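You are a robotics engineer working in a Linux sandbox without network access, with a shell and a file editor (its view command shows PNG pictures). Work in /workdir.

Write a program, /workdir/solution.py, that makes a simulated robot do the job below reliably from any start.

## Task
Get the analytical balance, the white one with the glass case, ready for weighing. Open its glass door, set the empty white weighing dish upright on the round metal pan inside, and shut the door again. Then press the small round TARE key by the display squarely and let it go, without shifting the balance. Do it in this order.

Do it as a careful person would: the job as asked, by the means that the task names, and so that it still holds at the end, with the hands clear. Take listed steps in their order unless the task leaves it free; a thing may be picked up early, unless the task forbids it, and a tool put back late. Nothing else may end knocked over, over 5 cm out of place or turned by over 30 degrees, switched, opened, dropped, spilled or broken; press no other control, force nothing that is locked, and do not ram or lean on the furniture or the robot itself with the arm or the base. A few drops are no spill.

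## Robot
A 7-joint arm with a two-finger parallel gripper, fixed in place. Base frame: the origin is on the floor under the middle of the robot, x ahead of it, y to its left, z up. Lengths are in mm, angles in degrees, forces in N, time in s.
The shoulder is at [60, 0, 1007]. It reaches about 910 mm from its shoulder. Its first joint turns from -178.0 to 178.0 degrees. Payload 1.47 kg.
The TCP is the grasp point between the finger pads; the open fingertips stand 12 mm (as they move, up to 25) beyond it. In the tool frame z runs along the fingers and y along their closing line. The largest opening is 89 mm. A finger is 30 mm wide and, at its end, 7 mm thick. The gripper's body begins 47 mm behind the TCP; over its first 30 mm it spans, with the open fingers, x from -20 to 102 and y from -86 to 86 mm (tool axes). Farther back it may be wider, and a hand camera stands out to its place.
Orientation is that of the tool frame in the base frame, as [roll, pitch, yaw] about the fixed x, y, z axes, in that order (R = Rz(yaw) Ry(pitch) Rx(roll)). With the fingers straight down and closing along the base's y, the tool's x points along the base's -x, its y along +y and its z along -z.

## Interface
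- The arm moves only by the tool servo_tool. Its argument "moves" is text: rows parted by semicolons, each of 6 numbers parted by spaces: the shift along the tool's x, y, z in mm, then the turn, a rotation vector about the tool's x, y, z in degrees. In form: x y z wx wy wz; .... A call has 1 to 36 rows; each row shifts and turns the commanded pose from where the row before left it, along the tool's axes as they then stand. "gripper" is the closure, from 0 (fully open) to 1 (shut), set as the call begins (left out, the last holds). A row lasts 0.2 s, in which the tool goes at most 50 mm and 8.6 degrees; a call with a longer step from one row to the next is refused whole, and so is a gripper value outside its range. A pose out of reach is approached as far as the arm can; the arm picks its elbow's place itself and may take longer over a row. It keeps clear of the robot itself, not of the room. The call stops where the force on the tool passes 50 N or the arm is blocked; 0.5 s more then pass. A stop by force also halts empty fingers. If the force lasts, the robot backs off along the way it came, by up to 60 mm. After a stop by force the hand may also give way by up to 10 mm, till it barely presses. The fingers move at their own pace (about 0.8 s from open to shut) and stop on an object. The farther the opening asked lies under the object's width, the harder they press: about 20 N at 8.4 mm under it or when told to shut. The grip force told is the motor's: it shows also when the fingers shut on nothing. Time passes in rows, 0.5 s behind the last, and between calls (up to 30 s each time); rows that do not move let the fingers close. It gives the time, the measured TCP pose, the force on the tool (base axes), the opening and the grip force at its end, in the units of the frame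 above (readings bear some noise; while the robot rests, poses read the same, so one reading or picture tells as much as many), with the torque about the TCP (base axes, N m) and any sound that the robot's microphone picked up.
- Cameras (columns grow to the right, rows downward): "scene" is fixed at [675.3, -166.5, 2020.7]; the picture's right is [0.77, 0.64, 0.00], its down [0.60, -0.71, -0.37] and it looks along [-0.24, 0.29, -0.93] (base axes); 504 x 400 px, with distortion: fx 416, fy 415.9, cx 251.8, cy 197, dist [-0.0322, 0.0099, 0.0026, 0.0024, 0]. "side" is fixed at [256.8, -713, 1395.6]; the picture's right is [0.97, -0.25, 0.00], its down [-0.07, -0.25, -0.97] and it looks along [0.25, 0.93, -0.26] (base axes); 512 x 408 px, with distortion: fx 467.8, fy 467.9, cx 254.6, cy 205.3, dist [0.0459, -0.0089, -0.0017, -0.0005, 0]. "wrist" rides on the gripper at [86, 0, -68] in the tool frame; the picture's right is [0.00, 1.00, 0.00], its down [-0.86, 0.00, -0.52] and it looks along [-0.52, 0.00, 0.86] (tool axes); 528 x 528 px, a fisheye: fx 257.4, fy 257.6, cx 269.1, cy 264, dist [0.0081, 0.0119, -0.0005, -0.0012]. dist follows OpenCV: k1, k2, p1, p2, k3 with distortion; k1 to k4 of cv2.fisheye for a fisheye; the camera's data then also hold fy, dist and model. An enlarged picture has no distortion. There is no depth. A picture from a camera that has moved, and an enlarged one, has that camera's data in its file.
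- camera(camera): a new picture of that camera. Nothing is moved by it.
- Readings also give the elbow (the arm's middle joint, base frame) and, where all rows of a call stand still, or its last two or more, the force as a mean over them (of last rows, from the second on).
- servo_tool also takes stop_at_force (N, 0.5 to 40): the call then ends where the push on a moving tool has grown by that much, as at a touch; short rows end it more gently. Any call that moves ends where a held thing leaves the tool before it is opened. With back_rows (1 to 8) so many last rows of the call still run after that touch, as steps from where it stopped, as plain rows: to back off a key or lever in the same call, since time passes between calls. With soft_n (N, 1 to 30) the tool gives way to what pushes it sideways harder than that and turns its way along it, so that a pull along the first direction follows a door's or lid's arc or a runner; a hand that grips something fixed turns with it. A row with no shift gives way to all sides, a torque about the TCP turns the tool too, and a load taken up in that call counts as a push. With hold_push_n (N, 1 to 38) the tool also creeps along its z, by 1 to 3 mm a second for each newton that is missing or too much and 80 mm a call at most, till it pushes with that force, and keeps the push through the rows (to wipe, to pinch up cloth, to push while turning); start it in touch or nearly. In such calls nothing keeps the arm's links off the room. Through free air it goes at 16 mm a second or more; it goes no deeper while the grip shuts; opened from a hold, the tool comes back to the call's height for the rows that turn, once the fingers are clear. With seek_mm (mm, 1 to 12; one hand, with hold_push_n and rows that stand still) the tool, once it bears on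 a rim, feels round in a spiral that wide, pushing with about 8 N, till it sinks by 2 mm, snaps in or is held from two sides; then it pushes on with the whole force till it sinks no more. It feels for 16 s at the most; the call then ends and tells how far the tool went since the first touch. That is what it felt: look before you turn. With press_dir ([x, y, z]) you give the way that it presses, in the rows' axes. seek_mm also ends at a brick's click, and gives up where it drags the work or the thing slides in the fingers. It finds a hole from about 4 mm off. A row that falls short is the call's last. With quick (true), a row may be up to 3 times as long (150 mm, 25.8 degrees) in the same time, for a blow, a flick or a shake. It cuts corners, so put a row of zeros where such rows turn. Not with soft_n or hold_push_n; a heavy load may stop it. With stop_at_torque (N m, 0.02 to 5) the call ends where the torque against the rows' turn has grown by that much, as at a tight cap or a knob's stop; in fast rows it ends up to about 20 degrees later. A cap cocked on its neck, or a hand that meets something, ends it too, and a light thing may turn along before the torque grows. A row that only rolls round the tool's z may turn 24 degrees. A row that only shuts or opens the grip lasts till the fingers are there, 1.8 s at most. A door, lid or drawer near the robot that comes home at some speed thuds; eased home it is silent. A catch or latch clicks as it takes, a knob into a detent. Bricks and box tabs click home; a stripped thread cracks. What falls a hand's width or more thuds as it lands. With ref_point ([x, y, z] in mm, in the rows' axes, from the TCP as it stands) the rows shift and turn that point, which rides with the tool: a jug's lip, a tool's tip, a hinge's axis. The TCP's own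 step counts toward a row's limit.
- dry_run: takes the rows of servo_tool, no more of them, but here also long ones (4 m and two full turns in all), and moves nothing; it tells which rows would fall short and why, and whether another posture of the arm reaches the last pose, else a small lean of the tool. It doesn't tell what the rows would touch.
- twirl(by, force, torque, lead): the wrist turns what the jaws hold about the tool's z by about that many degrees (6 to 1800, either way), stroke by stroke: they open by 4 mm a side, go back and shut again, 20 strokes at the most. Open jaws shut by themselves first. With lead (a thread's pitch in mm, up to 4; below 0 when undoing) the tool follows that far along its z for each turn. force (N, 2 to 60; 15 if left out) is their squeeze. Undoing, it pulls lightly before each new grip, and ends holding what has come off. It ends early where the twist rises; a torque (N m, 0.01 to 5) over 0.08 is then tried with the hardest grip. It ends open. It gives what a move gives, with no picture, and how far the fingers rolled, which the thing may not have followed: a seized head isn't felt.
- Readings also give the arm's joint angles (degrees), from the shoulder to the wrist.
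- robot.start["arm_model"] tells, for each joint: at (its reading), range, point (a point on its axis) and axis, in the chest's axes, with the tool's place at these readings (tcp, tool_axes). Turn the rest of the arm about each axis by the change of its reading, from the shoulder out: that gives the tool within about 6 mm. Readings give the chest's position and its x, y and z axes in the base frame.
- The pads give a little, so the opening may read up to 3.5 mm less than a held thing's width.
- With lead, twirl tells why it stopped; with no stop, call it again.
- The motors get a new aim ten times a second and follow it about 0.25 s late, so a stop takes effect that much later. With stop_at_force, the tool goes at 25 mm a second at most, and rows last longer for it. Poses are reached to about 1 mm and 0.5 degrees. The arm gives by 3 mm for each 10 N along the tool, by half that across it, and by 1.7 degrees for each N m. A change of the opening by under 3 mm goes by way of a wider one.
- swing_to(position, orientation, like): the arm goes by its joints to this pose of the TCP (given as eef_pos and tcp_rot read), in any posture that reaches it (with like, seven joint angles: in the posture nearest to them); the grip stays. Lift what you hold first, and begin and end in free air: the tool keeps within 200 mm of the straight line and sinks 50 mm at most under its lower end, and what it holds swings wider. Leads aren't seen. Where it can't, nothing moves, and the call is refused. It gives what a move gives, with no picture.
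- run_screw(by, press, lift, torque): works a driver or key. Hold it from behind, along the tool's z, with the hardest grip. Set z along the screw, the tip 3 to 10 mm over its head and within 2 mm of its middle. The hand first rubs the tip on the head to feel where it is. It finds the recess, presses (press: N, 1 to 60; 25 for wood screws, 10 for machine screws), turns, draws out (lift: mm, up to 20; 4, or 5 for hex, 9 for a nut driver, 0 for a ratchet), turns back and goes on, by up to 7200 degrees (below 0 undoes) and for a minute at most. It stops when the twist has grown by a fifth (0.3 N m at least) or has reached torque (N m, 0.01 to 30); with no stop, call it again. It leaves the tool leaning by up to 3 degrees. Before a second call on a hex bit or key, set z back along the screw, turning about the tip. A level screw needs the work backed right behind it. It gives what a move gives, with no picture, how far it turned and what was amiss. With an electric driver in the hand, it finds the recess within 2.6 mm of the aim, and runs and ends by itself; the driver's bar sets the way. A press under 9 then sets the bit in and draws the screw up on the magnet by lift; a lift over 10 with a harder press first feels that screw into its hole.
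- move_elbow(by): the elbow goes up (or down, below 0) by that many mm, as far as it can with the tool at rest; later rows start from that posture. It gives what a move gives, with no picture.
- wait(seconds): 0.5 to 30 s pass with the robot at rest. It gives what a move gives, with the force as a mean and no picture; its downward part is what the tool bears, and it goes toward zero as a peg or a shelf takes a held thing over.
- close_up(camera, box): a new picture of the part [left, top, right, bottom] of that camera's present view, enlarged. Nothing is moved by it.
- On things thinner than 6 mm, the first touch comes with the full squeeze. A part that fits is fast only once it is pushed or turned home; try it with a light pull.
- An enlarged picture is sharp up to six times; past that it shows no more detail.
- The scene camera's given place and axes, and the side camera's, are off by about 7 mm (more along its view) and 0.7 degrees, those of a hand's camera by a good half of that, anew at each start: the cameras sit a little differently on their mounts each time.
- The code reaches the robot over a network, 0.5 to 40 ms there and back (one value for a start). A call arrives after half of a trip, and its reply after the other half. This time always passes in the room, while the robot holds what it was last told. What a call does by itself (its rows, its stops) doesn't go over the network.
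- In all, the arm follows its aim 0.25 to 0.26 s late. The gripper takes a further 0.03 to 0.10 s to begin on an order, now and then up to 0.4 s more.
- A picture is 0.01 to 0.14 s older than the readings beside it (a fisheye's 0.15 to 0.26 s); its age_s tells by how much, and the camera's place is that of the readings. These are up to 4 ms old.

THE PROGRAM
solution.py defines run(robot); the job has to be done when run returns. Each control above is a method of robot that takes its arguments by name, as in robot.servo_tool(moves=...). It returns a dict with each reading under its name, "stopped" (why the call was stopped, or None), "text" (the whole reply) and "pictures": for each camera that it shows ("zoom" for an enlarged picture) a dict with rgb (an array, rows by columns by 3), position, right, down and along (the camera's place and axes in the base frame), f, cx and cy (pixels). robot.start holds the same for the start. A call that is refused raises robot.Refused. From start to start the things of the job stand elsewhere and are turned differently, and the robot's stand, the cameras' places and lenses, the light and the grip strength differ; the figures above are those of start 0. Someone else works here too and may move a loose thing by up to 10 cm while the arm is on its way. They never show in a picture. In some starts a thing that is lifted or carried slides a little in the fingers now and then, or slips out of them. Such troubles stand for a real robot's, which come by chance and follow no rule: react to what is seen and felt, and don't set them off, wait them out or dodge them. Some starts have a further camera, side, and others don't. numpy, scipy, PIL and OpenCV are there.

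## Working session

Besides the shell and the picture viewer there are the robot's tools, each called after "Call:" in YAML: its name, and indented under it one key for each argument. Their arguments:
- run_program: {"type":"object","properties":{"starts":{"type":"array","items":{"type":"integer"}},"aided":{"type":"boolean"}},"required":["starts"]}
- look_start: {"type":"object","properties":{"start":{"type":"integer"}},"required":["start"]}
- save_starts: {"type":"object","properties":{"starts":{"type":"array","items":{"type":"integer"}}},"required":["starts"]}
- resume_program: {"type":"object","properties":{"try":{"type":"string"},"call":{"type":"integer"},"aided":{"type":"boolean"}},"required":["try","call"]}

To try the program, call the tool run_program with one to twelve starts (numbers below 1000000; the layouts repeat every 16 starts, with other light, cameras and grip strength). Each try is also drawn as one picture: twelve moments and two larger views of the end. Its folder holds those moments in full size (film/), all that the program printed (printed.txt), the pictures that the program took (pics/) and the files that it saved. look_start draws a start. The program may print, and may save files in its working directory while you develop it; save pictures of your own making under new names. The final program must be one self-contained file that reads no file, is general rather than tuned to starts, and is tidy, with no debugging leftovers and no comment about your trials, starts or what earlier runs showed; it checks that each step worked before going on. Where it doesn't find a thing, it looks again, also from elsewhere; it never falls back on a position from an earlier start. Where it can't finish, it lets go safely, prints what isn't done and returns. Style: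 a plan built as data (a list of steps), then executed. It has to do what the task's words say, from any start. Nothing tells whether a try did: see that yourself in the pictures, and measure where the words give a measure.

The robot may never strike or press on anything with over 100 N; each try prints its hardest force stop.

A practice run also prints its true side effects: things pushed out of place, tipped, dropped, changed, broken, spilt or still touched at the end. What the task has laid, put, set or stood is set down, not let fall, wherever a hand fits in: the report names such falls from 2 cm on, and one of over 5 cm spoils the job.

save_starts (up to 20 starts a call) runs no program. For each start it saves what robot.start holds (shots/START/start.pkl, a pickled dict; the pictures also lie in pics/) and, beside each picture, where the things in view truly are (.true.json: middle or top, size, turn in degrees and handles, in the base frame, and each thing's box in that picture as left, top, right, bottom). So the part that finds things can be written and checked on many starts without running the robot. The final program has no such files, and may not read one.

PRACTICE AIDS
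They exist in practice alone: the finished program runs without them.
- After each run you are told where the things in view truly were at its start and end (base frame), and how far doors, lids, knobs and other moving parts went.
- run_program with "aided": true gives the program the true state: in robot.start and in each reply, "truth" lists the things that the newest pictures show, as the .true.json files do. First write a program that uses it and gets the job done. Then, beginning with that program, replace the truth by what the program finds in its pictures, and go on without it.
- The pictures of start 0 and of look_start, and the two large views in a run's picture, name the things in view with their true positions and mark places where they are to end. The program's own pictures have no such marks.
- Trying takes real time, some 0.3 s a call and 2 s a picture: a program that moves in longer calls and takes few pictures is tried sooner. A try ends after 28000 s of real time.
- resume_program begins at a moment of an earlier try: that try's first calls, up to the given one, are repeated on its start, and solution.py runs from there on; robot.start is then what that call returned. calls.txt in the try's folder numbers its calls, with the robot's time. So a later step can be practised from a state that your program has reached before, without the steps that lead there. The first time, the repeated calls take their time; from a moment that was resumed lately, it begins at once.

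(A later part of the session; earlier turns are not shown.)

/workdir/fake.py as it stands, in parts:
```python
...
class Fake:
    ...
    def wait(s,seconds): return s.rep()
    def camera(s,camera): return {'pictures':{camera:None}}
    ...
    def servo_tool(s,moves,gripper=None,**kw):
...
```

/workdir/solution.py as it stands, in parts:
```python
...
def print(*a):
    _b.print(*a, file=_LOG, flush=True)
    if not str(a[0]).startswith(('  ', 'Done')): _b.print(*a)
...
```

Call:
run_program:
  starts: [1120,1233,1346,1459,1572,1685,1798,1911,2024,2139,2252,2365]
  aided: true

```text
start 1120: the program ran to its end; ended at 261 s after 159 calls; force stops 0; side effects: none; picture: runs/023_start1120/film.png
truly, at the start (base frame, mm): analytical balance door middle [449.0, 375.0, 1118.0], turned to 0.0 degrees (shut 0.0, open 100.0); weighing dish middle [702.0, -37.0, 912.0], turned -32.0 degrees; analytical balance pan top [509.0, 438.0, 974.0], turned 45.0 degrees; analytical balance tare key middle [417.0, 276.0, 956.0], slid to -0.0 (shut 0.0, open 2.0)
truly, at the end (base frame, mm): analytical balance door middle [449.0, 375.0, 1118.0], turned to 0.0 degrees (shut 0.0, open 100.0); weighing dish middle [510.0, 439.0, 986.0], turned -25.0 degrees; analytical balance pan top [509.0, 438.0, 974.0], turned 45.0 degrees; analytical balance tare key middle [417.0, 276.0, 956.0], slid to -0.0 (shut 0.0, open 2.0); analytical balance middle [486.0, 415.0, 1092.0], turned 45.0 degrees; analytical balance weighing pan middle [509.0, 438.0, 970.0], slid to 0.0 (shut 0.0, open 1.0)
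truly, parts that move: analytical balance door turns from 0 (shut) to 100 (open) degrees: 0 at the start, 0 to 97.4 on the way, 0 at the end; analytical balance tare key slides from 0 (shut) to 2 (open) mm: -0 at the start, -0 to -0 on the way, -0 at the end; analytical balance weighing pan slides from 0 (shut) to 1 (open) mm: -0 at the start, -0 to 0.1 on the way, 0 at the end; archive drawer slides from 0 (shut) to 380 (open) mm: 0 at the start, 0 to 0 on the way, 0 at the end; storage drawer slides from 0 (shut) to 380 (open) mm: 0 at the start, 0 to 0 on the way, 0 at the end
real 446 s

start 1233: the program ran to its end; ended at 292 s after 185 calls; force stops 0; side effects: none; picture: runs/023_start1233/film.png
truly, at the start (base frame, mm): analytical balance door middle [520.0, 304.0, 1118.0], turned to 0.0 degrees (shut 0.0, open 100.0); weighing dish middle [735.0, 37.0, 912.0], turned -90.0 degrees; analytical balance pan top [580.0, 368.0, 974.0], turned 45.0 degrees; analytical balance tare key middle [488.0, 205.0, 956.0], slid to -0.0 (shut 0.0, open 2.0)
truly, at the end (base frame, mm): analytical balance door middle [520.0, 304.0, 1118.0], turned to 0.0 degrees (shut 0.0, open 100.0); weighing dish middle [581.0, 367.0, 986.0], turned -55.0 degrees; analytical balance pan top [580.0, 368.0, 974.0], turned 45.0 degrees; analytical balance tare key middle [488.0, 205.0, 956.0], slid to -0.0 (shut 0.0, open 2.0); analytical balance middle [557.0, 345.0, 1092.0], turned 45.0 degrees; analytical balance weighing pan middle [580.0, 368.0, 970.0], slid to 0.0 (shut 0.0, open 1.0)
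truly, parts that move: analytical balance door turns from 0 (shut) to 100 (open) degrees: 0 at the start, 0 to 98.3 on the way, 0 at the end; analytical balance tare key slides from 0 (shut) to 2 (open) mm: -0 at the start, -0 to -0 on the way, -0 at the end; analytical balance weighing pan slides from 0 (shut) to 1 (open) mm: -0 at the start, -0 to 0.1 on the way, 0 at the end; archive drawer slides from 0 (shut) to 380 (open) mm: 0 at the start, 0 to 0 on the way, 0 at the end; storage drawer slides from 0 (shut) to 380 (open) mm: 0 at the start, 0 to 0 on the way, 0 at the end
Could not set the dish on the pan: the dish has left the fingers.
Could not back away: a move was cut short: stopped in row 1: the held thing left the tool; the commanded pose is now the measured one.
real 497 s

start 1346: the program ran to its end; ended at 267 s after 170 calls; force stops 0; side effects: none; picture: runs/023_start1346/film.png
truly, at the start (base frame, mm): analytical balance door middle [152.0, 583.0, 1118.0], turned to 0.0 degrees (shut 0.0, open 100.0); weighing dish middle [417.0, 515.0, 912.0], turned 162.0 degrees; analytical balance pan top [150.0, 670.0, 974.0], turned 90.0 degrees; analytical balance tare key middle [200.0, 490.0, 956.0], slid to -0.0 (shut 0.0, open 2.0)
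truly, at the end (base frame, mm): analytical balance door middle [152.0, 583.0, 1118.0], turned to 0.0 degrees (shut 0.0, open 100.0); weighing dish middle [149.0, 670.0, 986.0], turned -148.0 degrees; analytical balance pan top [150.0, 670.0, 974.0], turned 90.0 degrees; analytical balance tare key middle [200.0, 490.0, 956.0], slid to -0.0 (shut 0.0, open 2.0); analytical balance middle [150.0, 638.0, 1092.0], turned 90.0 degrees; analytical balance weighing pan middle [150.0, 670.0, 970.0], slid to 0.0 (shut 0.0, open 1.0)
truly, parts that move: analytical balance door turns from 0 (shut) to 100 (open) degrees: 0 at the start, 0 to 97.9 on the way, 0 at the end; analytical balance tare key slides from 0 (shut) to 2 (open) mm: -0 at the start, -0 to -0 on the way, -0 at the end; analytical balance weighing pan slides from 0 (shut) to 1 (open) mm: -0 at the start, -0 to 0.1 on the way, 0 at the end; archive drawer slides from 0 (shut) to 380 (open) mm: 0 at the start, 0 to 0 on the way, 0 at the end; storage drawer slides from 0 (shut) to 380 (open) mm: 0 at the start, 0 to 0 on the way, 0 at the end
real 446 s

start 1459: the program ran to its end; ended at 275 s after 171 calls; force stops 0; side effects: none; picture: runs/023_start1459/film.png
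truly, at the start (base frame, mm): analytical balance door middle [532.0, 98.0, 1118.0], turned to 0.0 degrees (shut 0.0, open 100.0); weighing dish middle [605.0, -67.0, 912.0], turned -94.0 degrees; analytical balance pan top [620.0, 100.0, 974.0], turned 0.0 degrees; analytical balance tare key middle [440.0, 50.0, 956.0], slid to -0.0 (shut 0.0, open 2.0)
truly, at the end (base frame, mm): analytical balance door middle [532.0, 98.0, 1118.0], turned to 0.0 degrees (shut 0.0, open 100.0); weighing dish middle [621.0, 102.0, 986.0], turned -143.0 degrees; analytical balance pan top [620.0, 100.0, 974.0], turned 0.0 degrees; analytical balance tare key middle [440.0, 50.0, 956.0], slid to -0.0 (shut 0.0, open 2.0); analytical balance middle [588.0, 100.0, 1092.0], turned 0.0 degrees; analytical balance weighing pan middle [620.0, 100.0, 970.0], slid to 0.0 (shut 0.0, open 1.0)
truly, parts that move: analytical balance door turns from 0 (shut) to 100 (open) degrees: 0 at the start, 0 to 97.1 on the way, 0 at the end; analytical balance tare key slides from 0 (shut) to 2 (open) mm: -0 at the start, -0 to -0 on the way, -0 at the end; analytical balance weighing pan slides from 0 (shut) to 1 (open) mm: -0 at the start, -0 to -0 on the way, 0 at the end; archive drawer slides from 0 (shut) to 380 (open) mm: 0 at the start, 0 to 0 on the way, 0 at the end
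real 478 s

start 1572: the program ran to its end; ended at 247 s after 153 calls; force stops 0; side effects: none; picture: runs/023_start1572/film.png
truly, at the start (base frame, mm): analytical balance door middle [582.0, -152.0, 1118.0], turned to 0.0 degrees (shut 0.0, open 100.0); weighing dish middle [581.0, -397.0, 912.0], turned -37.0 degrees; analytical balance pan top [670.0, -150.0, 974.0], turned 0.0 degrees; analytical balance tare key middle [490.0, -200.0, 956.0], slid to -0.0 (shut 0.0, open 2.0)
truly, at the end (base frame, mm): analytical balance door middle [582.0, -152.0, 1118.0], turned to 0.0 degrees (shut 0.0, open 100.0); weighing dish middle [670.0, -151.0, 986.0], turned -29.0 degrees; analytical balance pan top [670.0, -150.0, 974.0], turned 0.0 degrees; analytical balance tare key middle [490.0, -200.0, 956.0], slid to -0.0 (shut 0.0, open 2.0); analytical balance middle [637.0, -150.0, 1092.0], turned 0.0 degrees; analytical balance weighing pan middle [670.0, -150.0, 970.0], slid to 0.0 (shut 0.0, open 1.0)
truly, parts that move: analytical balance door turns from 0 (shut) to 100 (open) degrees: 0 at the start, 0 to 96.4 on the way, 0 at the end; analytical balance tare key slides from 0 (shut) to 2 (open) mm: -0 at the start, -0 to -0 on the way, -0 at the end; analytical balance weighing pan slides from 0 (shut) to 1 (open) mm: -0 at the start, -0 to -0 on the way, 0 at the end; archive drawer slides from 0 (shut) to 380 (open) mm: 0 at the start, 0 to 0 on the way, 0 at the end; storage drawer slides from 0 (shut) to 380 (open) mm: 0 at the start, 0 to 0 on the way, 0 at the end
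real 415 s

start 1685: the program ran to its end; ended at 271 s after 173 calls; force stops 0; side effects: none; picture: runs/023_start1685/film.png
truly, at the start (base frame, mm): analytical balance door middle [532.0, -202.0, 1118.0], turned to 0.0 degrees (shut 0.0, open 100.0); weighing dish middle [450.0, -570.0, 912.0], turned -29.0 degrees; analytical balance pan top [620.0, -200.0, 974.0], turned 0.0 degrees; analytical balance tare key middle [440.0, -250.0, 956.0], slid to -0.0 (shut 0.0, open 2.0)
truly, at the end (base frame, mm): analytical balance door middle [532.0, -202.0, 1118.0], turned to 0.0 degrees (shut 0.0, open 100.0); weighing dish middle [622.0, -199.0, 986.0], turned -19.0 degrees; analytical balance pan top [620.0, -200.0, 974.0], turned 0.0 degrees; analytical balance tare key middle [440.0, -250.0, 956.0], slid to -0.0 (shut 0.0, open 2.0); analytical balance middle [587.0, -200.0, 1092.0], turned 0.0 degrees; analytical balance weighing pan middle [620.0, -200.0, 970.0], slid to 0.0 (shut 0.0, open 1.0)
truly, parts that move: analytical balance door turns from 0 (shut) to 100 (open) degrees: 0 at the start, 0 to 98.5 on the way, 0 at the end; analytical balance tare key slides from 0 (shut) to 2 (open) mm: -0 at the start, -0 to -0 on the way, -0 at the end; analytical balance weighing pan slides from 0 (shut) to 1 (open) mm: -0 at the start, -0 to 0.1 on the way, 0 at the end; archive drawer slides from 0 (shut) to 380 (open) mm: 0 at the start, 0 to 0 on the way, 0 at the end; storage drawer slides from 0 (shut) to 380 (open) mm: 0 at the start, 0 to 0 on the way, 0 at the end
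real 451 s

start 1798: the program ran to its end; ended at 253 s after 162 calls; force stops 0; side effects: none; picture: runs/023_start1798/film.png
truly, at the start (base frame, mm): analytical balance door middle [449.0, 233.0, 1118.0], turned to 0.0 degrees (shut 0.0, open 100.0); weighing dish middle [618.0, 66.0, 912.0], turned -68.0 degrees; analytical balance pan top [509.0, 297.0, 974.0], turned 45.0 degrees; analytical balance tare key middle [417.0, 134.0, 956.0], slid to -0.0 (shut 0.0, open 2.0); analytical balance middle [486.0, 274.0, 1092.0], turned 45.0 degrees; analytical balance weighing pan middle [509.0, 297.0, 970.0], slid to -0.0 (shut 0.0, open 1.0)
truly, at the end (base frame, mm): analytical balance door middle [449.0, 233.0, 1118.0], turned to 0.0 degrees (shut 0.0, open 100.0); weighing dish middle [509.0, 299.0, 986.0], turned -59.0 degrees; analytical balance pan top [509.0, 297.0, 974.0], turned 45.0 degrees; analytical balance tare key middle [417.0, 134.0, 956.0], slid to -0.0 (shut 0.0, open 2.0); analytical balance middle [486.0, 274.0, 1092.0], turned 45.0 degrees; analytical balance weighing pan middle [509.0, 297.0, 970.0], slid to 0.0 (shut 0.0, open 1.0)
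truly, parts that move: analytical balance door turns from 0 (shut) to 100 (open) degrees: 0 at the start, 0 to 96.8 on the way, 0 at the end; analytical balance tare key slides from 0 (shut) to 2 (open) mm: -0 at the start, -0 to -0 on the way, -0 at the end; analytical balance weighing pan slides from 0 (shut) to 1 (open) mm: -0 at the start, -0 to 0.2 on the way, 0 at the end; archive drawer slides from 0 (shut) to 380 (open) mm: 0 at the start, 0 to 0 on the way, 0 at the end; storage drawer slides from 0 (shut) to 380 (open) mm: 0 at the start, 0 to 0 on the way, 0 at the end
real 433 s

start 1911: the program ran to its end; ended at 301 s after 180 calls; force stops 0; side effects: none; picture: runs/023_start1911/film.png
truly, at the start (base frame, mm): analytical balance door middle [449.0, 304.0, 1118.0], turned to 0.0 degrees (shut 0.0, open 100.0); weighing dish middle [712.0, 126.0, 912.0], turned -130.0 degrees; analytical balance pan top [509.0, 368.0, 974.0], turned 45.0 degrees; analytical balance tare key middle [417.0, 205.0, 956.0], slid to -0.0 (shut 0.0, open 2.0)
truly, at the end (base frame, mm): analytical balance door middle [449.0, 304.0, 1118.0], turned to 0.0 degrees (shut 0.0, open 100.0); weighing dish middle [510.0, 368.0, 986.0], turned 155.0 degrees; analytical balance pan top [509.0, 368.0, 974.0], turned 45.0 degrees; analytical balance tare key middle [417.0, 205.0, 956.0], slid to -0.0 (shut 0.0, open 2.0); analytical balance middle [486.0, 345.0, 1092.0], turned 45.0 degrees; analytical balance weighing pan middle [509.0, 368.0, 970.0], slid to 0.0 (shut 0.0, open 1.0)
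truly, parts that move: analytical balance door turns from 0 (shut) to 100 (open) degrees: 0 at the start, 0 to 97.7 on the way, 0 at the end; analytical balance tare key slides from 0 (shut) to 2 (open) mm: -0 at the start, -0 to -0 on the way, -0 at the end; analytical balance weighing pan slides from 0 (shut) to 1 (open) mm: -0 at the start, -0 to -0 on the way, 0 at the end; archive drawer slides from 0 (shut) to 380 (open) mm: 0 at the start, 0 to 0 on the way, 0 at the end; storage drawer slides from 0 (shut) to 380 (open) mm: 0 at the start, 0 to 0 on the way, 0 at the end
Could not set the dish on the pan: a move was cut short: stopped in row 16: the held thing left the tool; the commanded pose is now the measured one.
real 501 s

start 2024: the program ran to its end; ended at 321 s after 193 calls; force stops 0; side effects: none; picture: runs/023_start2024/film.png
truly, at the start (base frame, mm): analytical balance door middle [582.0, -52.0, 1118.0], turned to 0.0 degrees (shut 0.0, open 100.0); weighing dish middle [498.0, -226.0, 912.0], turned 74.0 degrees; analytical balance pan top [670.0, -50.0, 974.0], turned 0.0 degrees; analytical balance tare key middle [490.0, -100.0, 956.0], slid to -0.0 (shut 0.0, open 2.0)
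truly, at the end (base frame, mm): analytical balance door middle [582.0, -52.0, 1118.0], turned to 0.0 degrees (shut 0.0, open 100.0); weighing dish middle [672.0, -51.0, 986.0], turned -72.0 degrees; analytical balance pan top [670.0, -50.0, 974.0], turned 0.0 degrees; analytical balance tare key middle [490.0, -100.0, 956.0], slid to -0.0 (shut 0.0, open 2.0); analytical balance middle [637.0, -50.0, 1092.0], turned 0.0 degrees; analytical balance weighing pan middle [670.0, -50.0, 970.0], slid to 0.0 (shut 0.0, open 1.0)
truly, parts that move: analytical balance door turns from 0 (shut) to 100 (open) degrees: 0 at the start, 0 to 98 on the way, 0 at the end; analytical balance tare key slides from 0 (shut) to 2 (open) mm: -0 at the start, -0 to -0 on the way, -0 at the end; analytical balance weighing pan slides from 0 (shut) to 1 (open) mm: -0 at the start, -0 to -0 on the way, 0 at the end; archive drawer slides from 0 (shut) to 380 (open) mm: 0 at the start, 0 to 0 on the way, 0 at the end; storage drawer slides from 0 (shut) to 380 (open) mm: 0 at the start, 0 to 0 on the way, 0 at the end
Could not set the dish on the pan: a move was cut short: stopped in row 24: the held thing left the tool; the commanded pose is now the measured one.
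Could not set the dish on the pan: there is no room for the hand at the dish.
real 527 s

start 2139: the program ran to its end; ended at 310 s after 209 calls; force stops 0; side effects: none; picture: runs/023_start2139/film.png
truly, at the start (base frame, mm): analytical balance door middle [152.0, 583.0, 1118.0], turned to 0.0 degrees (shut 0.0, open 100.0); weighing dish middle [388.0, 503.0, 912.0], turned 176.0 degrees; analytical balance pan top [150.0, 670.0, 974.0], turned 90.0 degrees; analytical balance tare key middle [200.0, 490.0, 956.0], slid to -0.0 (shut 0.0, open 2.0)
truly, at the end (base frame, mm): analytical balance door middle [152.0, 583.0, 1118.0], turned to 0.0 degrees (shut 0.0, open 100.0); weighing dish middle [149.0, 670.0, 986.0], turned -152.0 degrees; analytical balance pan top [150.0, 670.0, 974.0], turned 90.0 degrees; analytical balance tare key middle [200.0, 490.0, 956.0], slid to -0.0 (shut 0.0, open 2.0); analytical balance middle [150.0, 638.0, 1092.0], turned 90.0 degrees; analytical balance weighing pan middle [150.0, 670.0, 970.0], slid to 0.0 (shut 0.0, open 1.0)
truly, parts that move: analytical balance door turns from 0 (shut) to 100 (open) degrees: 0 at the start, 0 to 98.2 on the way, 0 at the end; analytical balance tare key slides from 0 (shut) to 2 (open) mm: -0 at the start, -0 to -0 on the way, -0 at the end; analytical balance weighing pan slides from 0 (shut) to 1 (open) mm: -0 at the start, -0 to 0.1 on the way, 0 at the end; archive drawer slides from 0 (shut) to 380 (open) mm: 0 at the start, 0 to 0 on the way, 0 at the end; storage drawer slides from 0 (shut) to 380 (open) mm: 0 at the start, 0 to 0 on the way, 0 at the end
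Could not set the dish on the pan: the dish has left the fingers.
Could not back away: a move was cut short: stopped in row 1: the held thing left the tool; the commanded pose is now the measured one.
real 519 s

start 2252: the program ran to its end; ended at 272 s after 181 calls; force stops 0; side effects: none; picture: runs/023_start2252/film.png
truly, at the start (base frame, mm): analytical balance door middle [202.0, 533.0, 1118.0], turned to 0.0 degrees (shut 0.0, open 100.0); weighing dish middle [392.0, 530.0, 912.0], turned -29.0 degrees; analytical balance pan top [200.0, 620.0, 974.0], turned 90.0 degrees; analytical balance tare key middle [250.0, 440.0, 956.0], slid to -0.0 (shut 0.0, open 2.0)
truly, at the end (base frame, mm): analytical balance door middle [202.0, 533.0, 1118.0], turned to 0.0 degrees (shut 0.0, open 100.0); weighing dish middle [199.0, 621.0, 986.0], turned -58.0 degrees; analytical balance pan top [200.0, 620.0, 974.0], turned 90.0 degrees; analytical balance tare key middle [250.0, 440.0, 956.0], slid to -0.0 (shut 0.0, open 2.0); analytical balance middle [200.0, 588.0, 1092.0], turned 90.0 degrees; analytical balance weighing pan middle [200.0, 620.0, 970.0], slid to 0.0 (shut 0.0, open 1.0)
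truly, parts that move: analytical balance door turns from 0 (shut) to 100 (open) degrees: 0 at the start, 0 to 98 on the way, 0 at the end; analytical balance tare key slides from 0 (shut) to 2 (open) mm: -0 at the start, -0 to -0 on the way, -0 at the end; analytical balance weighing pan slides from 0 (shut) to 1 (open) mm: -0 at the start, -0 to 0.1 on the way, 0 at the end; archive drawer slides from 0 (shut) to 380 (open) mm: 0 at the start, 0 to 0 on the way, 0 at the end; storage drawer slides from 0 (shut) to 380 (open) mm: 0 at the start, 0 to 0 on the way, 0 at the end
real 460 s

start 2365: the program ran to its end; ended at 289 s after 186 calls; force stops 0; side effects: none; picture: runs/023_start2365/film.png
truly, at the start (base frame, mm): analytical balance door middle [202.0, 533.0, 1118.0], turned to 0.0 degrees (shut 0.0, open 100.0); weighing dish middle [463.0, 437.0, 912.0], turned -132.0 degrees; analytical balance pan top [200.0, 620.0, 974.0], turned 90.0 degrees; analytical balance tare key middle [250.0, 440.0, 956.0], slid to -0.0 (shut 0.0, open 2.0)
truly, at the end (base frame, mm): analytical balance door middle [202.0, 533.0, 1118.0], turned to 0.0 degrees (shut 0.0, open 100.0); weighing dish middle [200.0, 621.0, 986.0], turned -144.0 degrees; analytical balance pan top [200.0, 620.0, 974.0], turned 90.0 degrees; analytical balance tare key middle [250.0, 440.0, 956.0], slid to -0.0 (shut 0.0, open 2.0); analytical balance middle [200.0, 588.0, 1092.0], turned 90.0 degrees; analytical balance weighing pan middle [200.0, 620.0, 970.0], slid to 0.0 (shut 0.0, open 1.0)
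truly, parts that move: analytical balance door turns from 0 (shut) to 100 (open) degrees: 0 at the start, 0 to 97.7 on the way, 0 at the end; analytical balance tare key slides from 0 (shut) to 2 (open) mm: -0 at the start, -0 to -0 on the way, -0 at the end; analytical balance weighing pan slides from 0 (shut) to 1 (open) mm: -0 at the start, -0 to 0.1 on the way, 0 at the end; archive drawer slides from 0 (shut) to 380 (open) mm: 0 at the start, 0 to 0 on the way, 0 at the end; storage drawer slides from 0 (shut) to 380 (open) mm: 0 at the start, 0 to 0 on the way, 0 at the end
real 489 s
```

```bash
cd /workdir && for s in 1233 1911 2024 2139; do echo == $s; grep -v -E "door [0-9-]+|balance (err|moved)" runs/023_start$s/log.txt | cut -c1-230; done
```

```text
== 1233
Done: find the balance.
Done: measure where the balance stands.
   #35 servo_tool t62 at [-226.2  -12.6  291.5] F [-1.1 -1.3 -0.5] open 8.0 ['stopped in row 21 (force)']
Done: open the glass door.
   #69 beaker [ -79.8 -472.5    0.2] t0 s0.74 err 2.1 next ['0.45']
   #69 dish [-123.7 -343.7    0.4] t1 s0.97 err 1.5 next ['0.65']
   grip yaw -10 pitch 50
   #75 fit [-123.3 -344.4    1. ] t0 s1.00 err 2.1
   #78 fit [-122.5 -343.9    1. ] t0 s0.87 err 2.0
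   #81 fit [-122.3 -343.9    0.1] t0 s0.90 err 1.2
Could not set the dish on the pan: the dish has left the fingers.
   #88 servo_tool t140 at [-141.7 -176.2  117.8] F [-0.1 -1.6  0. ] open 69.6 ['stopped in row 1: the held thing left the tool; the commanded pose is now the measured one']
Could not back away: a move was cut short: stopped in row 1: the held thing left the tool; the commanded pose is now the measured one.
   #99 beaker [ -79.7 -472.3    0.1] t0 s0.75 err 2.0 next ['0.45']
   #99 dish [ -93.3 -234.9    0.7] t1 s1.00 err 1.7 next ['0.61']
   grip yaw -10 pitch 50
   #103 fit [ -93.2 -235.1    1.2] t0 s1.00 err 2.2
   #106 fit [ -92.6 -234.9    1. ] t1 s0.88 err 2.0
   #109 fit [ -92.2 -234.4    0.3] t1 s0.92 err 1.7
   #114 fit [-142.4 -174.5   91. ] t2 s0.79 err 1.1 T1
   #118 fit [-0.  -0.7 98.7] t1 s0.79 err 0.8 T2
   #121 servo_tool t192 at [  0.5   0.  100.8] F [-0.4 -0.1 -0.1] open 78.6 ['stopped in row 22 (force)']
   #128 dish [-1.  -1.3 74.3] t1 s0.96 err 1.6 next ['0.69']
Done: set the dish on the pan.
   #160 servo_tool t258 at [-118.5  -75.4  291.7] F [-1.5  2.7  1.8] open 8.2 ['heard: click', 'stopped in row 27 (force)']
Done: shut the glass door.
   #179 servo_tool t285 at [-192.8  -50.8   94. ] F [-0.3  0.1 -0.6] open 0.0 ['a touch in row 9; it went on from row 11', 'heard: click']
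Done: press TARE.
Done: take the hand clear.
real 497 s
== 1911
Done: find the balance.
Done: measure where the balance stands.
Done: open the glass door.
   #68 beaker [ -80.5 -531.7    0. ] t0 s0.79 err 2.4 next ['0.39']
   #68 dish [ -27.8 -313.6    0.2] t0 s1.00 err 1.4 next ['0.66']
   grip yaw -10 pitch 50
   #71 fit [ -28.8 -314.2    0.8] t1 s1.00 err 0.6
   #74 fit [ -28.4 -314.5    0.5] t1 s0.95 err 0.5
   #77 fit [ -28.3 -314.7    0.4] t1 s1.00 err 0.6
   #80 servo_tool t135 at [-142.5 -176.6  115.9] F [ 0.   0.  -0.8] open 69.5 ['stopped in row 16: the held thing left the tool; the commanded pose is now the measured one']
Could not set the dish on the pan: a move was cut short: stopped in row 16: the held thing left the tool; the commanded pose is now the measured one.
   #92 beaker [ -80.5 -532.     0.1] t0 s0.77 err 2.6 next ['0.46']
   #92 dish [ -88.2 -147.1    0.7] t1 s1.00 err 0.6 next ['0.57']
   grip yaw 70 pitch 50
   #96 fit [ -88.  -148.3    1. ] t1 s0.98 err 1.9
   #99 fit [ -88.  -148.3    0.6] t1 s1.00 err 1.8
   #102 fit [ -87.7 -148.     0.6] t1 s1.00 err 1.6
   #109 fit [-142.4 -176.1   89.1] t4 s0.83 err 0.7 T1
   #113 fit [  0.4  -0.6 101.1] t3 s0.79 err 0.3 T2
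   #123 dish [ 0.  -0.5 74. ] t1 s0.94 err 0.3 next ['0.60']
Done: set the dish on the pan.
   #155 servo_tool t268 at [-119.6  -75.4  293.6] F [-1.1  0.2  1. ] open 8.1 ['heard: click', 'stopped in row 27 (force)']
Done: shut the glass door.
   #174 servo_tool t294 at [-192.2  -49.3   94.5] F [ 0.1 -0.   0.1] open 0.0 ['a touch in row 8; it went on from row 11', 'heard: click, click']
Done: press TARE.
Done: take the hand clear.
real 501 s
== 2024
Done: find the balance.
Done: measure where the balance stands.
Done: open the glass door.
   #74 beaker [ -79.7 -535.7   -0.2] t0 s0.70 err 3.0 next ['0.43']
   #74 dish [-171.3 -176.    -0.2] t0 s0.97 err 0.3 next ['0.32']
   grip yaw 60 pitch 50
   #78 fit [-172.3 -176.5    0.3] t1 s0.98 err 1.3
   #81 fit [-172.4 -176.4    0.3] t1 s0.98 err 1.4
   #84 fit [-172.5 -175.6   -0.2] t1 s0.86 err 1.2
   #87 servo_tool t148 at [-146.4 -173.8  110.1] F [-0.5  0.8 -0.2] open 69.5 ['stopped in row 24: the held thing left the tool; the commanded pose is now the measured one']
Could not set the dish on the pan: a move was cut short: stopped in row 24: the held thing left the tool; the commanded pose is now the measured one.
   #99 beaker [ -79.9 -535.5    0.2] t0 s0.84 err 2.8 next ['0.62']
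   #99 dish [-146.4 -166.7    0.1] t0 s0.95 err 0.6 next ['0.48']
Could not set the dish on the pan: there is no room for the hand at the dish.
   #109 beaker [ -79.8 -536.1   -0.2] t0 s0.70 err 3.4 next ['0.58']
   #109 dish [-146.4 -166.6    0.2] t0 s0.92 err 0.8 next ['0.45']
   grip yaw 70 pitch 50
   #113 fit [-146.6 -167.     0.4] t1 s0.98 err 0.9
   #116 fit [-147.  -166.8    0.2] t1 s0.98 err 0.9
   #119 fit [-147.3 -166.6   -0.1] t1 s0.93 err 1.0
   #124 fit [-143.2 -174.8   89.4] t2 s0.88 err 1.5 T1
   #128 fit [-0.2 -0.4 98.7] t2 s0.79 err 0.5 T1
   #137 dish [ 0.3 -1.5 74.3] t1 s0.92 err 2.4 next ['0.69']
Done: set the dish on the pan.
   #169 servo_tool t289 at [-117.3  -75.1  289.8] F [ 0.6 -0.4 -0.1] open 8.0 ['heard: click']
Done: shut the glass door.
   #187 servo_tool t314 at [-192.6  -50.    94.5] F [-0.3  0.8  0.2] open 0.0 ['a touch in row 9; it went on from row 11', 'heard: click']
Done: press TARE.
Done: take the hand clear.
real 527 s
== 2139
Done: find the balance.
Done: measure where the balance stands.
   #43 servo_tool t66 at [-222.5  -17.7  291.2] F [-1.3 -0.8  0.2] open 8.0 ['stopped in row 11 (force)']
   #45 servo_tool t68 at [-223.2  -16.7  291.1] F [-0.3 -0.8  0.1] open 8.0 ['stopped in row 5 (force)']
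Done: open the glass door.
   #79 beaker [ -49.2 -381.8   -0.2] t0 s0.74 err 2.4 next ['0.50']
   #79 dish [-167.3 -238.    -0.1] t0 s0.91 err 2.0 next ['0.42']
   grip yaw -10 pitch 50
   #89 fit [-168.5 -238.     0.9] t0 s1.00 err 1.4
   #92 fit [-168.6 -238.1    1. ] t0 s0.91 err 1.3
   #95 fit [-168.1 -238.2    0.1] t1 s0.96 err 1.2
Could not set the dish on the pan: the dish has left the fingers.
   #102 servo_tool t148 at [-141.  -174.5  117.3] F [0.1 1.2 0.6] open 69.7 ['stopped in row 1: the held thing left the tool; the commanded pose is now the measured one']
Could not back away: a move was cut short: stopped in row 1: the held thing left the tool; the commanded pose is now the measured one.
   #113 beaker [ -49.2 -381.9   -0.1] t0 s0.73 err 2.3 next ['0.49']
   #113 dish [-101.1 -220.6    0.4] t0 s1.00 err 1.2 next ['0.60']
   grip yaw 0 pitch 50
   #116 fit [-101.9 -220.6    1.3] t1 s1.00 err 1.4
   #119 fit [-101.6 -220.7    1.1] t1 s0.90 err 1.2
   #122 fit [-101.2 -220.6    0.4] t1 s0.88 err 1.0
   #136 fit [-141.8 -175.2   89.4] t3 s0.67 err 1.3
   #140 fit [-0.3  0.2 99. ] t3 s0.79 err 1.2 T1
   #143 servo_tool t208 at [ -0.1   0.4 100.1] F [ 0.1 -0.8  0.7] open 78.7 ['stopped in row 23 (force)']
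   #150 dish [-1.   0.9 74.3] t1 s0.96 err 1.4 next ['0.44']
Done: set the dish on the pan.
   #184 servo_tool t277 at [-122.5  -76.1  292. ] F [-0.4 -0.5  1.9] open 8.0 ['heard: click', 'stopped in row 21 (force)']
Done: shut the glass door.
   #203 servo_tool t303 at [-192.4  -50.4   94.5] F [0.5 1.  0.9] open 0.0 ['a touch in row 8; it went on from row 11', 'heard: click, click']
Done: press TARE.
Done: take the hand clear.
real 519 s
```

```bash
cd /workdir && for s in 1120 1346 1459 1572 1685 1798 2252 2365; do echo == $s; grep -v -E "door [0-9-]+|balance (err|moved)|^Done|^real" runs/023_start$s/log.txt | cut -c1-170; done; grep -h "balance err" runs/023_start*/log.txt | cut -c1-120 | head -20
```

```text
== 1120
   #70 beaker [ -80.  -526.5   -0.4] t0 s0.79 err 2.9 next ['0.46']
   #70 dish [-200.2 -472.1    0.2] t1 s0.90 err 1.8 next ['0.60']
   grip yaw -10 pitch 50
   #74 fit [-200.2 -473.3    0.9] t1 s0.94 err 1.8
   #77 fit [-200.  -473.5    0.7] t1 s0.96 err 1.7
   #80 fit [-199.6 -473.5    0.3] t1 s0.97 err 1.5
   #85 fit [-142.9 -175.6   90.4] t1 s0.79 err 1.4
   #91 fit [-0.1 -0.4 97.7] t1 s0.88 err 2.0 T1
   #94 servo_tool t161 at [  1.    0.6 101. ] F [-0.9 -0.2  1.3] open 76.3 ['stopped in row 22 (force)']
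   #101 dish [-0.3 -0.1 74.2] t1 s0.98 err 2.0 next ['0.62']
   #134 servo_tool t228 at [-121.6  -74.5  292. ] F [0.7 1.4 2.2] open 8.2 ['stopped in row 20 (force)']
   #136 servo_tool t230 at [-121.7  -74.9  291.7] F [ 0.3  0.1 -0.1] open 33.6 ['heard: click']
   #153 servo_tool t253 at [-192.5  -50.    95. ] F [0.4 0.9 0.3] open 0.0 ['a touch in row 9; it went on from row 11', 'heard: click']
== 1346
   #38 servo_tool t58 at [-148.8  -66.5  289.6] F [ 0.7  1.7 -9. ] open 8.0 
   #42 servo_tool t66 at [-220.5  -17.   289.8] F [-1.2 -1.6  0. ] open 8.0 ['stopped in row 8 (force)']
   #44 servo_tool t70 at [-221.8  -15.5  289.9] F [-0.8 -0.9 -1.4] open 8.0 ['stopped in row 9 (force)']
   #78 beaker [-153.7 -380.6    0.4] t0 s0.69 err 2.5 next ['0.45']
   #78 dish [-155.8 -267.    -0.1] t0 s0.95 err 2.0 next ['0.52']
   grip yaw -50 pitch 50
   #86 fit [-156.7 -266.5    0.2] t0 s0.98 err 1.2
   #89 fit [-157.2 -266.8   -0.1] t1 s0.89 err 1.0
   #92 fit [-157.3 -266.9   -0. ] t1 s0.83 err 1.1
   #97 fit [-141.5 -177.2   90.2] t1 s0.75 err 2.4
   #101 fit [-0.8  0.6 97.7] t2 s0.79 err 2.1 T1
   #104 servo_tool t165 at [ -0.7   1.9 100.6] F [-0.3  0.   0.6] open 79.8 ['stopped in row 22 (force)']
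   #111 dish [-1.   0.5 74.1] t1 s0.92 err 1.1 next ['0.60']
   #145 servo_tool t233 at [-119.8  -74.   291.2] F [-0.3  2.2  0.2] open 7.8 ['heard: click', 'stopped in row 25 (force)']
   #164 servo_tool t259 at [-192.3  -48.8   94.9] F [-0.1 -0.2 -0.5] open 0.1 ['a touch in row 9; it went on from row 11', 'heard: click']
== 1459
   #37 servo_tool t56 at [-150.5  -66.1  292.7] F [2.5 5.6 0.7] open 8.1 
   #41 servo_tool t64 at [-220.5  -16.6  292.9] F [-0.6 -0.5  0. ] open 8.1 ['stopped in row 7 (force)']
   #43 servo_tool t67 at [-221.2  -15.7  292.8] F [-2.8 -3.  -1. ] open 8.1 ['stopped in row 8 (force)']
   #77 beaker [ -22.5 -381.    -0.1] t0 s0.79 err 1.9 next ['0.60']
   #77 dish [ -16.4 -167.2    0.2] t1 s1.00 err 1.0 next ['0.64']
   grip yaw 70 pitch 50
   #81 fit [ -15.8 -168.     0.8] t1 s0.96 err 1.7
   #84 fit [ -14.6 -166.1    0.9] t1 s0.12 err 72.9
   #84 dish [ -86.  -178.6   -0.1] t1 s0.97 err 1.6 next ['0.27']
   grip yaw 50 pitch 50
   #89 fit [ -86.6 -178.8    0.7] t1 s1.00 err 1.8
   #92 fit [ -86.3 -178.8    0.7] t1 s1.00 err 1.8
   #95 fit [ -86.1 -178.7    0.3] t1 s1.00 err 1.7
   #100 fit [-142.1 -176.    88.8] t2 s0.75 err 1.1 T1
   #106 fit [-1.1 -1.5 97.9] t3 s0.75 err 1.6 T1
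   #115 dish [-0.4  1.9 74.1] t1 s0.98 err 1.6 next ['0.71']
   #147 servo_tool t242 at [-118.1  -74.6  291.8] F [-1.3  1.7 -0.6] open 8.1 ['heard: click']
   #165 servo_tool t268 at [-192.7  -50.4   94.7] F [ 0.5 -0.2  0.4] open 0.4 ['a touch in row 10; it went on from row 11', 'heard: click, click']
== 1572
   #70 beaker [ -80.8 -485.6    0.5] t0 s0.79 err 2.4 next ['0.44']
   #70 dish [ -90.  -247.1    0.6] t1 s1.00 err 2.2 next ['0.56']
   grip yaw -10 pitch 50
   #73 fit [ -90.3 -247.3    1. ] t1 s1.00 err 2.8
   #76 fit [ -90.5 -247.1    0.5] t1 s0.90 err 2.7
   #79 fit [ -90.3 -247.2   -0.3] t1 s0.94 err 2.4
   #84 fit [-140.5 -175.7   90.3] t3 s0.97 err 2.2 T1
   #88 fit [-1.6  0.7 98.2] t3 s1.00 err 2.9 T1
   #97 dish [-2.  -1.1 74.2] t1 s0.96 err 3.6 next ['0.73']
   #129 servo_tool t215 at [-117.9  -74.3  290.9] F [1.3 1.2 0.1] open 8.2 ['heard: click']
   #147 servo_tool t239 at [-193.6  -50.7   93.6] F [-0.4 -0.8  0.9] open 0.0 ['a touch in row 9; it went on from row 11', 'heard: click']
== 1685
   #77 beaker [ -81.  -507.6    0.3] t0 s0.81 err 0.7 next ['0.40']
   #77 dish [-170.6 -370.    -0.2] t0 s0.84 err 1.0 next ['0.46']
   grip yaw -10 pitch 50
   #93 fit [-172.2 -369.8    0.7] t1 s1.00 err 1.8
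   #96 fit [-171.7 -370.     0.5] t1 s0.86 err 1.2
   #99 fit [-171.6 -370.    -0.5] t1 s0.93 err 0.8
   #104 fit [-142.2 -174.4   90.3] t1 s0.96 err 1.4
   #108 fit [-1.   0.1 98.6] t2 s1.00 err 1.4
   #117 dish [ 0.3  0.8 74.2] t1 s0.96 err 2.2 next ['0.71']
   #149 servo_tool t238 at [-118.   -76.1  292.4] F [ 1.2 -0.1  0.8] open 8.0 ['heard: click']
   #167 servo_tool t264 at [-192.4  -50.    94. ] F [-0.9 -0.5  0.3] open 0.0 ['a touch in row 8; it went on from row 11', 'heard: click']
== 1798
   #71 beaker [  41.8 -381.     0.2] t0 s0.85 err 2.4 next ['0.54']
   #71 dish [ -86.7 -240.2    0.4] t1 s1.00 err 1.6 next ['0.57']
   grip yaw -10 pitch 50
   #74 fit [ -87.7 -240.2    0.9] t1 s1.00 err 1.9
   #77 fit [ -87.5 -240.4    0.6] t1 s0.93 err 1.7
   #80 fit [ -87.2 -240.4   -0.3] t1 s0.93 err 1.2
   #85 fit [-141.5 -178.3   88.2] t6 s0.75 err 2.0
   #89 fit [ -0.9   0.6 103.2] t6 s0.79 err 2.3
   #105 dish [ 0.   1.6 74.3] t1 s0.96 err 1.5 next ['0.75']
   #137 servo_tool t221 at [-118.5  -74.2  291.7] F [ 0.2  1.1 -0.6] open 8.3 ['heard: click', 'stopped in row 27 (force)']
   #156 servo_tool t246 at [-192.3  -50.1   94.9] F [0.3 0.3 0.5] open 0.0 ['a touch in row 9; it went on from row 11', 'heard: click']
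== 2252
   #10 ease -10 after 5 swings [156. -13. -46.  61. -12. 128.  14.]
   #74 beaker [-148.3 -381.5    0.2] t1 s0.71 err 1.1 next ['0.49']
   #74 dish [ -90.8 -192.1    0.6] t1 s1.00 err 1.2 next ['0.62']
   grip yaw 30 pitch 50
   #86 fit [ -90.9 -192.4    1.2] t1 s1.00 err 1.6
   #89 fit [ -90.7 -192.4    0.4] t1 s1.00 err 0.9
   #92 fit [ -90.3 -192.1    0.1] t1 s0.89 err 1.1
   #108 fit [-142.6 -174.8   88.8] t1 s0.75 err 1.2 T1
   #112 fit [-0.3 -0.2 99.6] t2 s0.79 err 0.4
   #115 servo_tool t172 at [ 1.8 -0.3 99.8] F [-1.1  0.1  0.9] open 77.6 ['stopped in row 23 (force)']
   #122 dish [-0.3  0.2 74.3] t1 s0.96 err 0.7 next ['0.46']
   #156 servo_tool t239 at [-120.7  -75.8  292.8] F [-1.5  3.4  0.8] open 8.1 ['heard: click', 'stopped in row 25 (force)']
   #175 servo_tool t265 at [-193.8  -50.7   94.7] F [0.5 0.2 0.3] open 0.0 ['a touch in row 8; it went on from row 11', 'heard: click']
== 2365
   #41 servo_tool t67 at [-226.4  -10.5  291.9] F [-1.3 -0.8  0.4] open 8.0 ['stopped in row 23 (force)']
   #76 beaker [ -46.2 -381.4   -0.3] t0 s0.83 err 1.8 next ['0.56']
   #76 dish [-183.  -263.1    0.1] t0 s0.98 err 0.9 next ['0.61']
   grip yaw -10 pitch 50
   #84 fit [-183.6 -263.3    1.1] t0 s1.00 err 2.0
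   #87 fit [-186.  -263.1    1.1] t0 s0.25 err 61.7
   #87 dish [-127.1 -277.3    0.9] t0 s1.00 err 2.1 next ['0.31']
   grip yaw -10 pitch 50
   #91 fit [-127.3 -277.1    1.1] t0 s1.00 err 2.4
   #94 fit [-126.7 -277.2    1. ] t0 s0.88 err 2.0
   #97 fit [-126.5 -277.3    0.4] t0 s0.97 err 1.5
   #112 fit [-143.  -174.    89.3] t1 s0.96 err 1.0
   #116 fit [ 0.3 -0.6 97.4] t1 s1.00 err 1.2
   #119 servo_tool t185 at [  0.5   0.5 101.3] F [-0.2 -0.3  2.1] open 79.6 ['stopped in row 23 (force)']
   #126 dish [ 0.1 -0.2 74.1] t1 s0.96 err 1.4 next ['0.71']
   #149 ease 24 after 3 swings [-46.  47. 139. 100. -31.  75.  -1.]
   #161 servo_tool t255 at [-119.1  -74.6  290.9] F [-0.1  1.9  0.6] open 8.0 ['heard: click', 'stopped in row 27 (force)']
   #180 servo_tool t281 at [-193.4  -50.8   95.6] F [ 0.4  0.  -0.6] open 0.0 ['a touch in row 9; it went on from row 11', 'heard: click']
   #131 balance err [ 0.5 -0.9  0.9] -0.35 [0.79] 
   #118 balance err [-0.  -1.6  0. ] -0.10 [0.79] 
   #156 balance err [-0.  -1.1 -0.1] 0.06 [0.79] 
   #117 balance err [-1.  -1.7  0.5] -0.17 [0.82] 
   #120 balance err [0.4 0.8 0.3] 0.11 [0.77] 
   #137 balance err [0.3 1.4 0.3] 0.16 [0.77] 
   #158 balance err [0.3 0.7 0.4] -0.04 [0.76] 
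   #125 balance err [ 1.2 -1.2  0.7] -0.03 [0.79] 
   #126 balance err [ 0.4  0.7 -0.3] 0.26 [0.78] 
   #165 balance err [ 0.4  0.2 -0.2] 0.16 [0.77] 
   #140 balance err [-0.2 -0.5  0.5] -0.08 [0.78] 
   #157 balance err [ 0.4 -0.6  0.3] -0.27 [0.78] 
   #178 balance err [-0.  -0.9  0.3] -0.34 [0.75] 
   #153 balance err [ 1.6  1.1 -0.1] 0.09 [0.78] 
   #170 balance err [ 1.6  1.  -0.1] -0.01 [0.78] 
   #194 balance err [ 1.2  1.4 -0. ] 0.05 [0.77] 
   #125 balance err [1.6 0.3 0.3] -0.05 [0.79] 
```

View /workdir/runs/023_start2024/film.png

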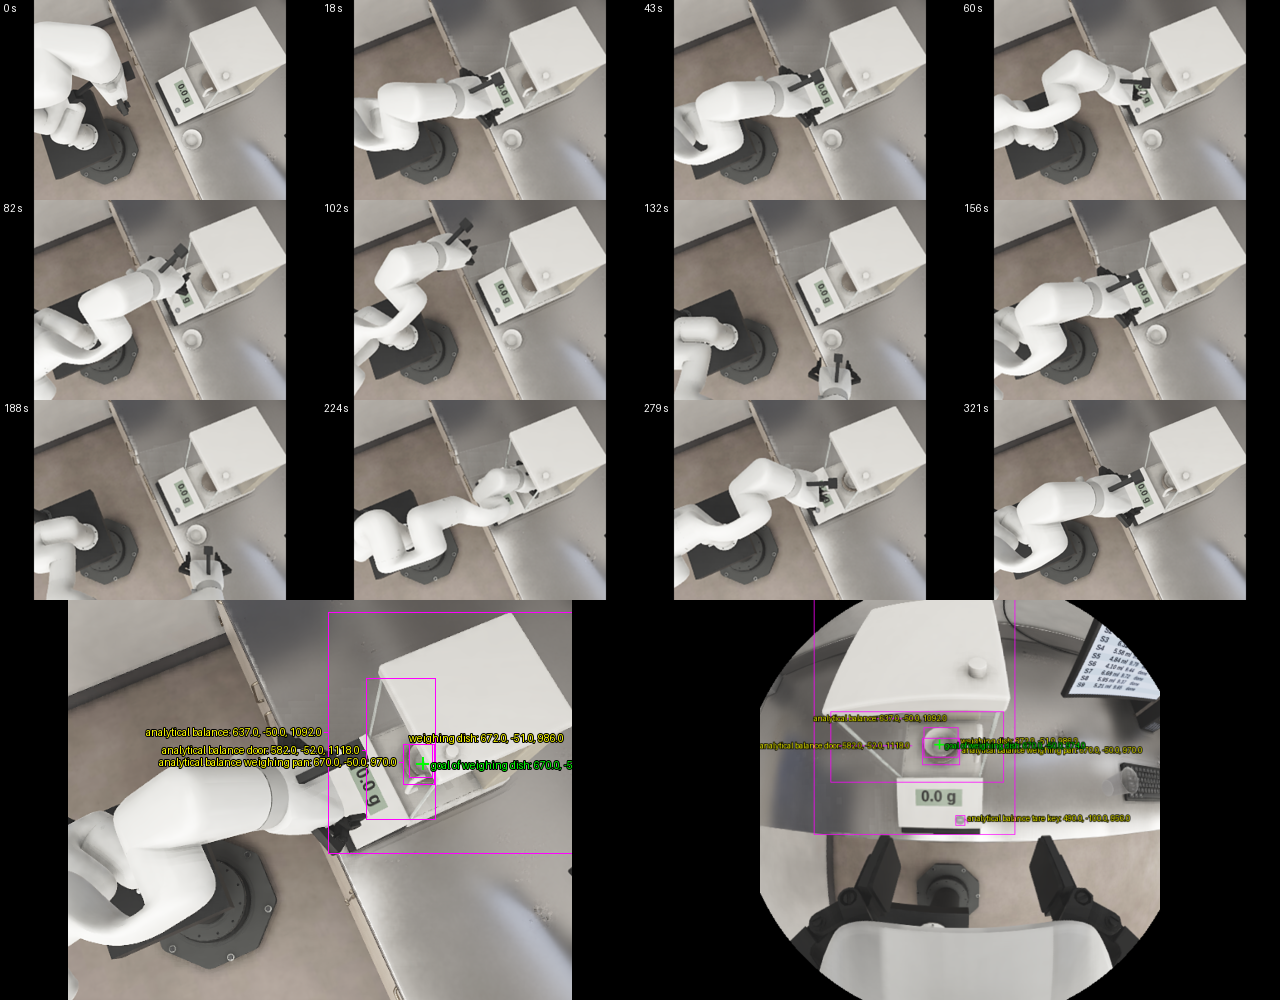

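```bash
cd /workdir && sed -n 74,83p runs/023_start1911/calls.txt | cut -c1-330; cat dev_resume.py; cat mkstate.py
```

```text
74 124.3 s camera
75 127.0 s servo_tool
76 128.0 s wait
77 128.0 s camera
78 129.1 s servo_tool
79 130.2 s servo_tool
80 134.9 s servo_tool
81 135.9 s wait
82 137.0 s wait
83 138.3 s servo_tool

import pickle as _p
def _resume(robot, door=97.5):
    st = _p.load(open('/workdir/my/state.pkl', 'rb'))
    spy = _Spy(robot); spy.start = dict(robot.start, arm_model=st['arm_model']); spy.start['chest position'] = st['chest']
    job = Job(spy); job.balance, job.mount, job.door, job.empty_look = st['B'], st['mount'], door, st['look']
    job.arm.settle()
    return job
def _dish_truth(job):
    t = _S['truth'].get('weighing dish')
    print('TRUTH', apply(inverse(job.balance), t['centre']), {k: v for k, v in t.items() if k not in ('centre', 'name', 'box', 'handles')})
# mkstate.py run  -> dev_state.py with the job's knowledge for resuming that run
import sys,pickle,cache,numpy as np,core as c,vis
run=sys.argv[1]; d=cache.get(run); st=pickle.load(open(f"shots/{d['s']}/start.pkl",'rb'))
look=c.display_look(c.View(vis.load(d['fs'][4]),d['mount']),d['B'])
pickle.dump(dict(B=d['B'],mount=d['mount'],arm_model=st['arm_model'],chest=st['chest position'],look=look),open('/workdir/my/state.pkl','wb'))
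print(d['sup'])
```

```bash
cd /workdir && cat > my/watch_lift.py <<'EOF'
import numpy as np
from scipy.spatial.transform import Rotation
def run(robot):
    r = robot.start
    R = Rotation.from_euler('xyz', r['tcp_rot'], degrees=True).as_matrix()
    def show(tag):
        c = robot.camera(camera='wrist'); w = robot.wait(seconds=0.5)
        t = [t for t in c.get('truth', []) if t['name'] == 'weighing dish']
        rel = np.round(np.array(t[0]['centre']) - w['eef_pos'], 1) if t else None
        print(tag, 't', w['t'], 'z', w['eef_pos'][2], 'open', w['opening'], 'grip', w['gripper_force'], 'dish-tcp', rel, t[0].get('tilt') if t else '', w['stopped'] or '')
    show('gripped')
    for k in range(11):
        v = R.T @ [0, 0, 10]
        m = robot.servo_tool(moves='%f %f %f 0 0 0' % tuple(v))
        if m['stopped']: print(m['stopped'])
        show('up')
EOF
cp my/watch_lift.py solution.py
```

```text
(no output)
```

Call:
resume_program:
  try: "023_start1911"
  call: 78
  aided: true

```text
start 1911: the program ran to its end; ended at 147 s after 35 calls; force stops 0; side effects: weigh dish is still touched; picture: runs/024_start1911/film.png
truly, at the start (base frame, mm): analytical balance door middle [449.0, 304.0, 1118.0], turned to 0.0 degrees (shut 0.0, open 100.0); weighing dish middle [712.0, 126.0, 912.0], turned -130.0 degrees; analytical balance pan top [509.0, 368.0, 974.0], turned 45.0 degrees; analytical balance tare key middle [417.0, 205.0, 956.0], slid to -0.0 (shut 0.0, open 2.0)
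truly, at the end (base frame, mm): analytical balance door middle [303.0, 309.0, 1118.0], turned to 95.6 degrees (shut 0.0, open 100.0); weighing dish middle [710.0, 130.0, 1022.0], turned -129.0 degrees; analytical balance pan top [509.0, 368.0, 974.0], turned 45.0 degrees; analytical balance tare key middle [417.0, 205.0, 956.0], slid to -0.0 (shut 0.0, open 2.0); plastic beaker middle [827.0, -64.0, 956.0], turned 145.0 degrees; analytical balance middle [486.0, 345.0, 1092.0], turned 45.0 degrees; analytical balance weighing pan middle [509.0, 368.0, 970.0], slid to -0.0 (shut 0.0, open 1.0); storage drawer middle [798.0, 1.0, 747.0], slid to 0.0 (shut 0.0, open 380.0)
truly, parts that move: analytical balance door turns from 0 (shut) to 100 (open) degrees: 0 at the start, 0 to 95.6 on the way, 95.6 at the end; analytical balance tare key slides from 0 (shut) to 2 (open) mm: -0 at the start, -0 to -0 on the way, -0 at the end; analytical balance weighing pan slides from 0 (shut) to 1 (open) mm: -0 at the start, -0 to -0 on the way, -0 at the end; archive drawer slides from 0 (shut) to 380 (open) mm: 0 at the start, 0 to 0 on the way, 0 at the end; storage drawer slides from 0 (shut) to 380 (open) mm: 0 at the start, 0 to 0 on the way, 0 at the end
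gripped t 127.4 z 927.4 open 79.2 grip 18.7 dish-tcp [ -9.6  -7.2 -15.4] 0 
up t 129.2 z 936.5 open 79.2 grip 18.5 dish-tcp [ -9.4  -7.3 -15.5] 0 
up t 131.1 z 946.9 open 79.2 grip 17.7 dish-tcp [ -9.2  -7.2 -14.9] 0 
up t 132.9 z 956.7 open 79.2 grip 17.9 dish-tcp [ -9.8  -7.9 -14.7] 0 
up t 134.7 z 967.5 open 79.2 grip 18.3 dish-tcp [ -9.2  -7.5 -15.5] 0 
up t 136.5 z 976.5 open 79.2 grip 18.3 dish-tcp [ -9.7  -7.6 -15.5] 0 
up t 138.3 z 987.5 open 79.2 grip 18.2 dish-tcp [ -9.2  -6.8 -15.5] 0 
up t 140.1 z 996.8 open 79.2 grip 18.5 dish-tcp [ -8.8  -7.4 -14.8] 0 
up t 141.9 z 1006.4 open 79.2 grip 18.4 dish-tcp [ -9.7  -7.7 -15.4] 0 
up t 143.7 z 1016.9 open 79.2 grip 18.3 dish-tcp [ -9.4  -7.9 -14.9] 0 
up t 145.5 z 1026.9 open 79.2 grip 18.0 dish-tcp [ -9.4  -7.  -15.9] 0 
up t 147.4 z 1037.2 open 79.2 grip 18.1 dish-tcp [ -9.4  -6.9 -15.2] 0
```

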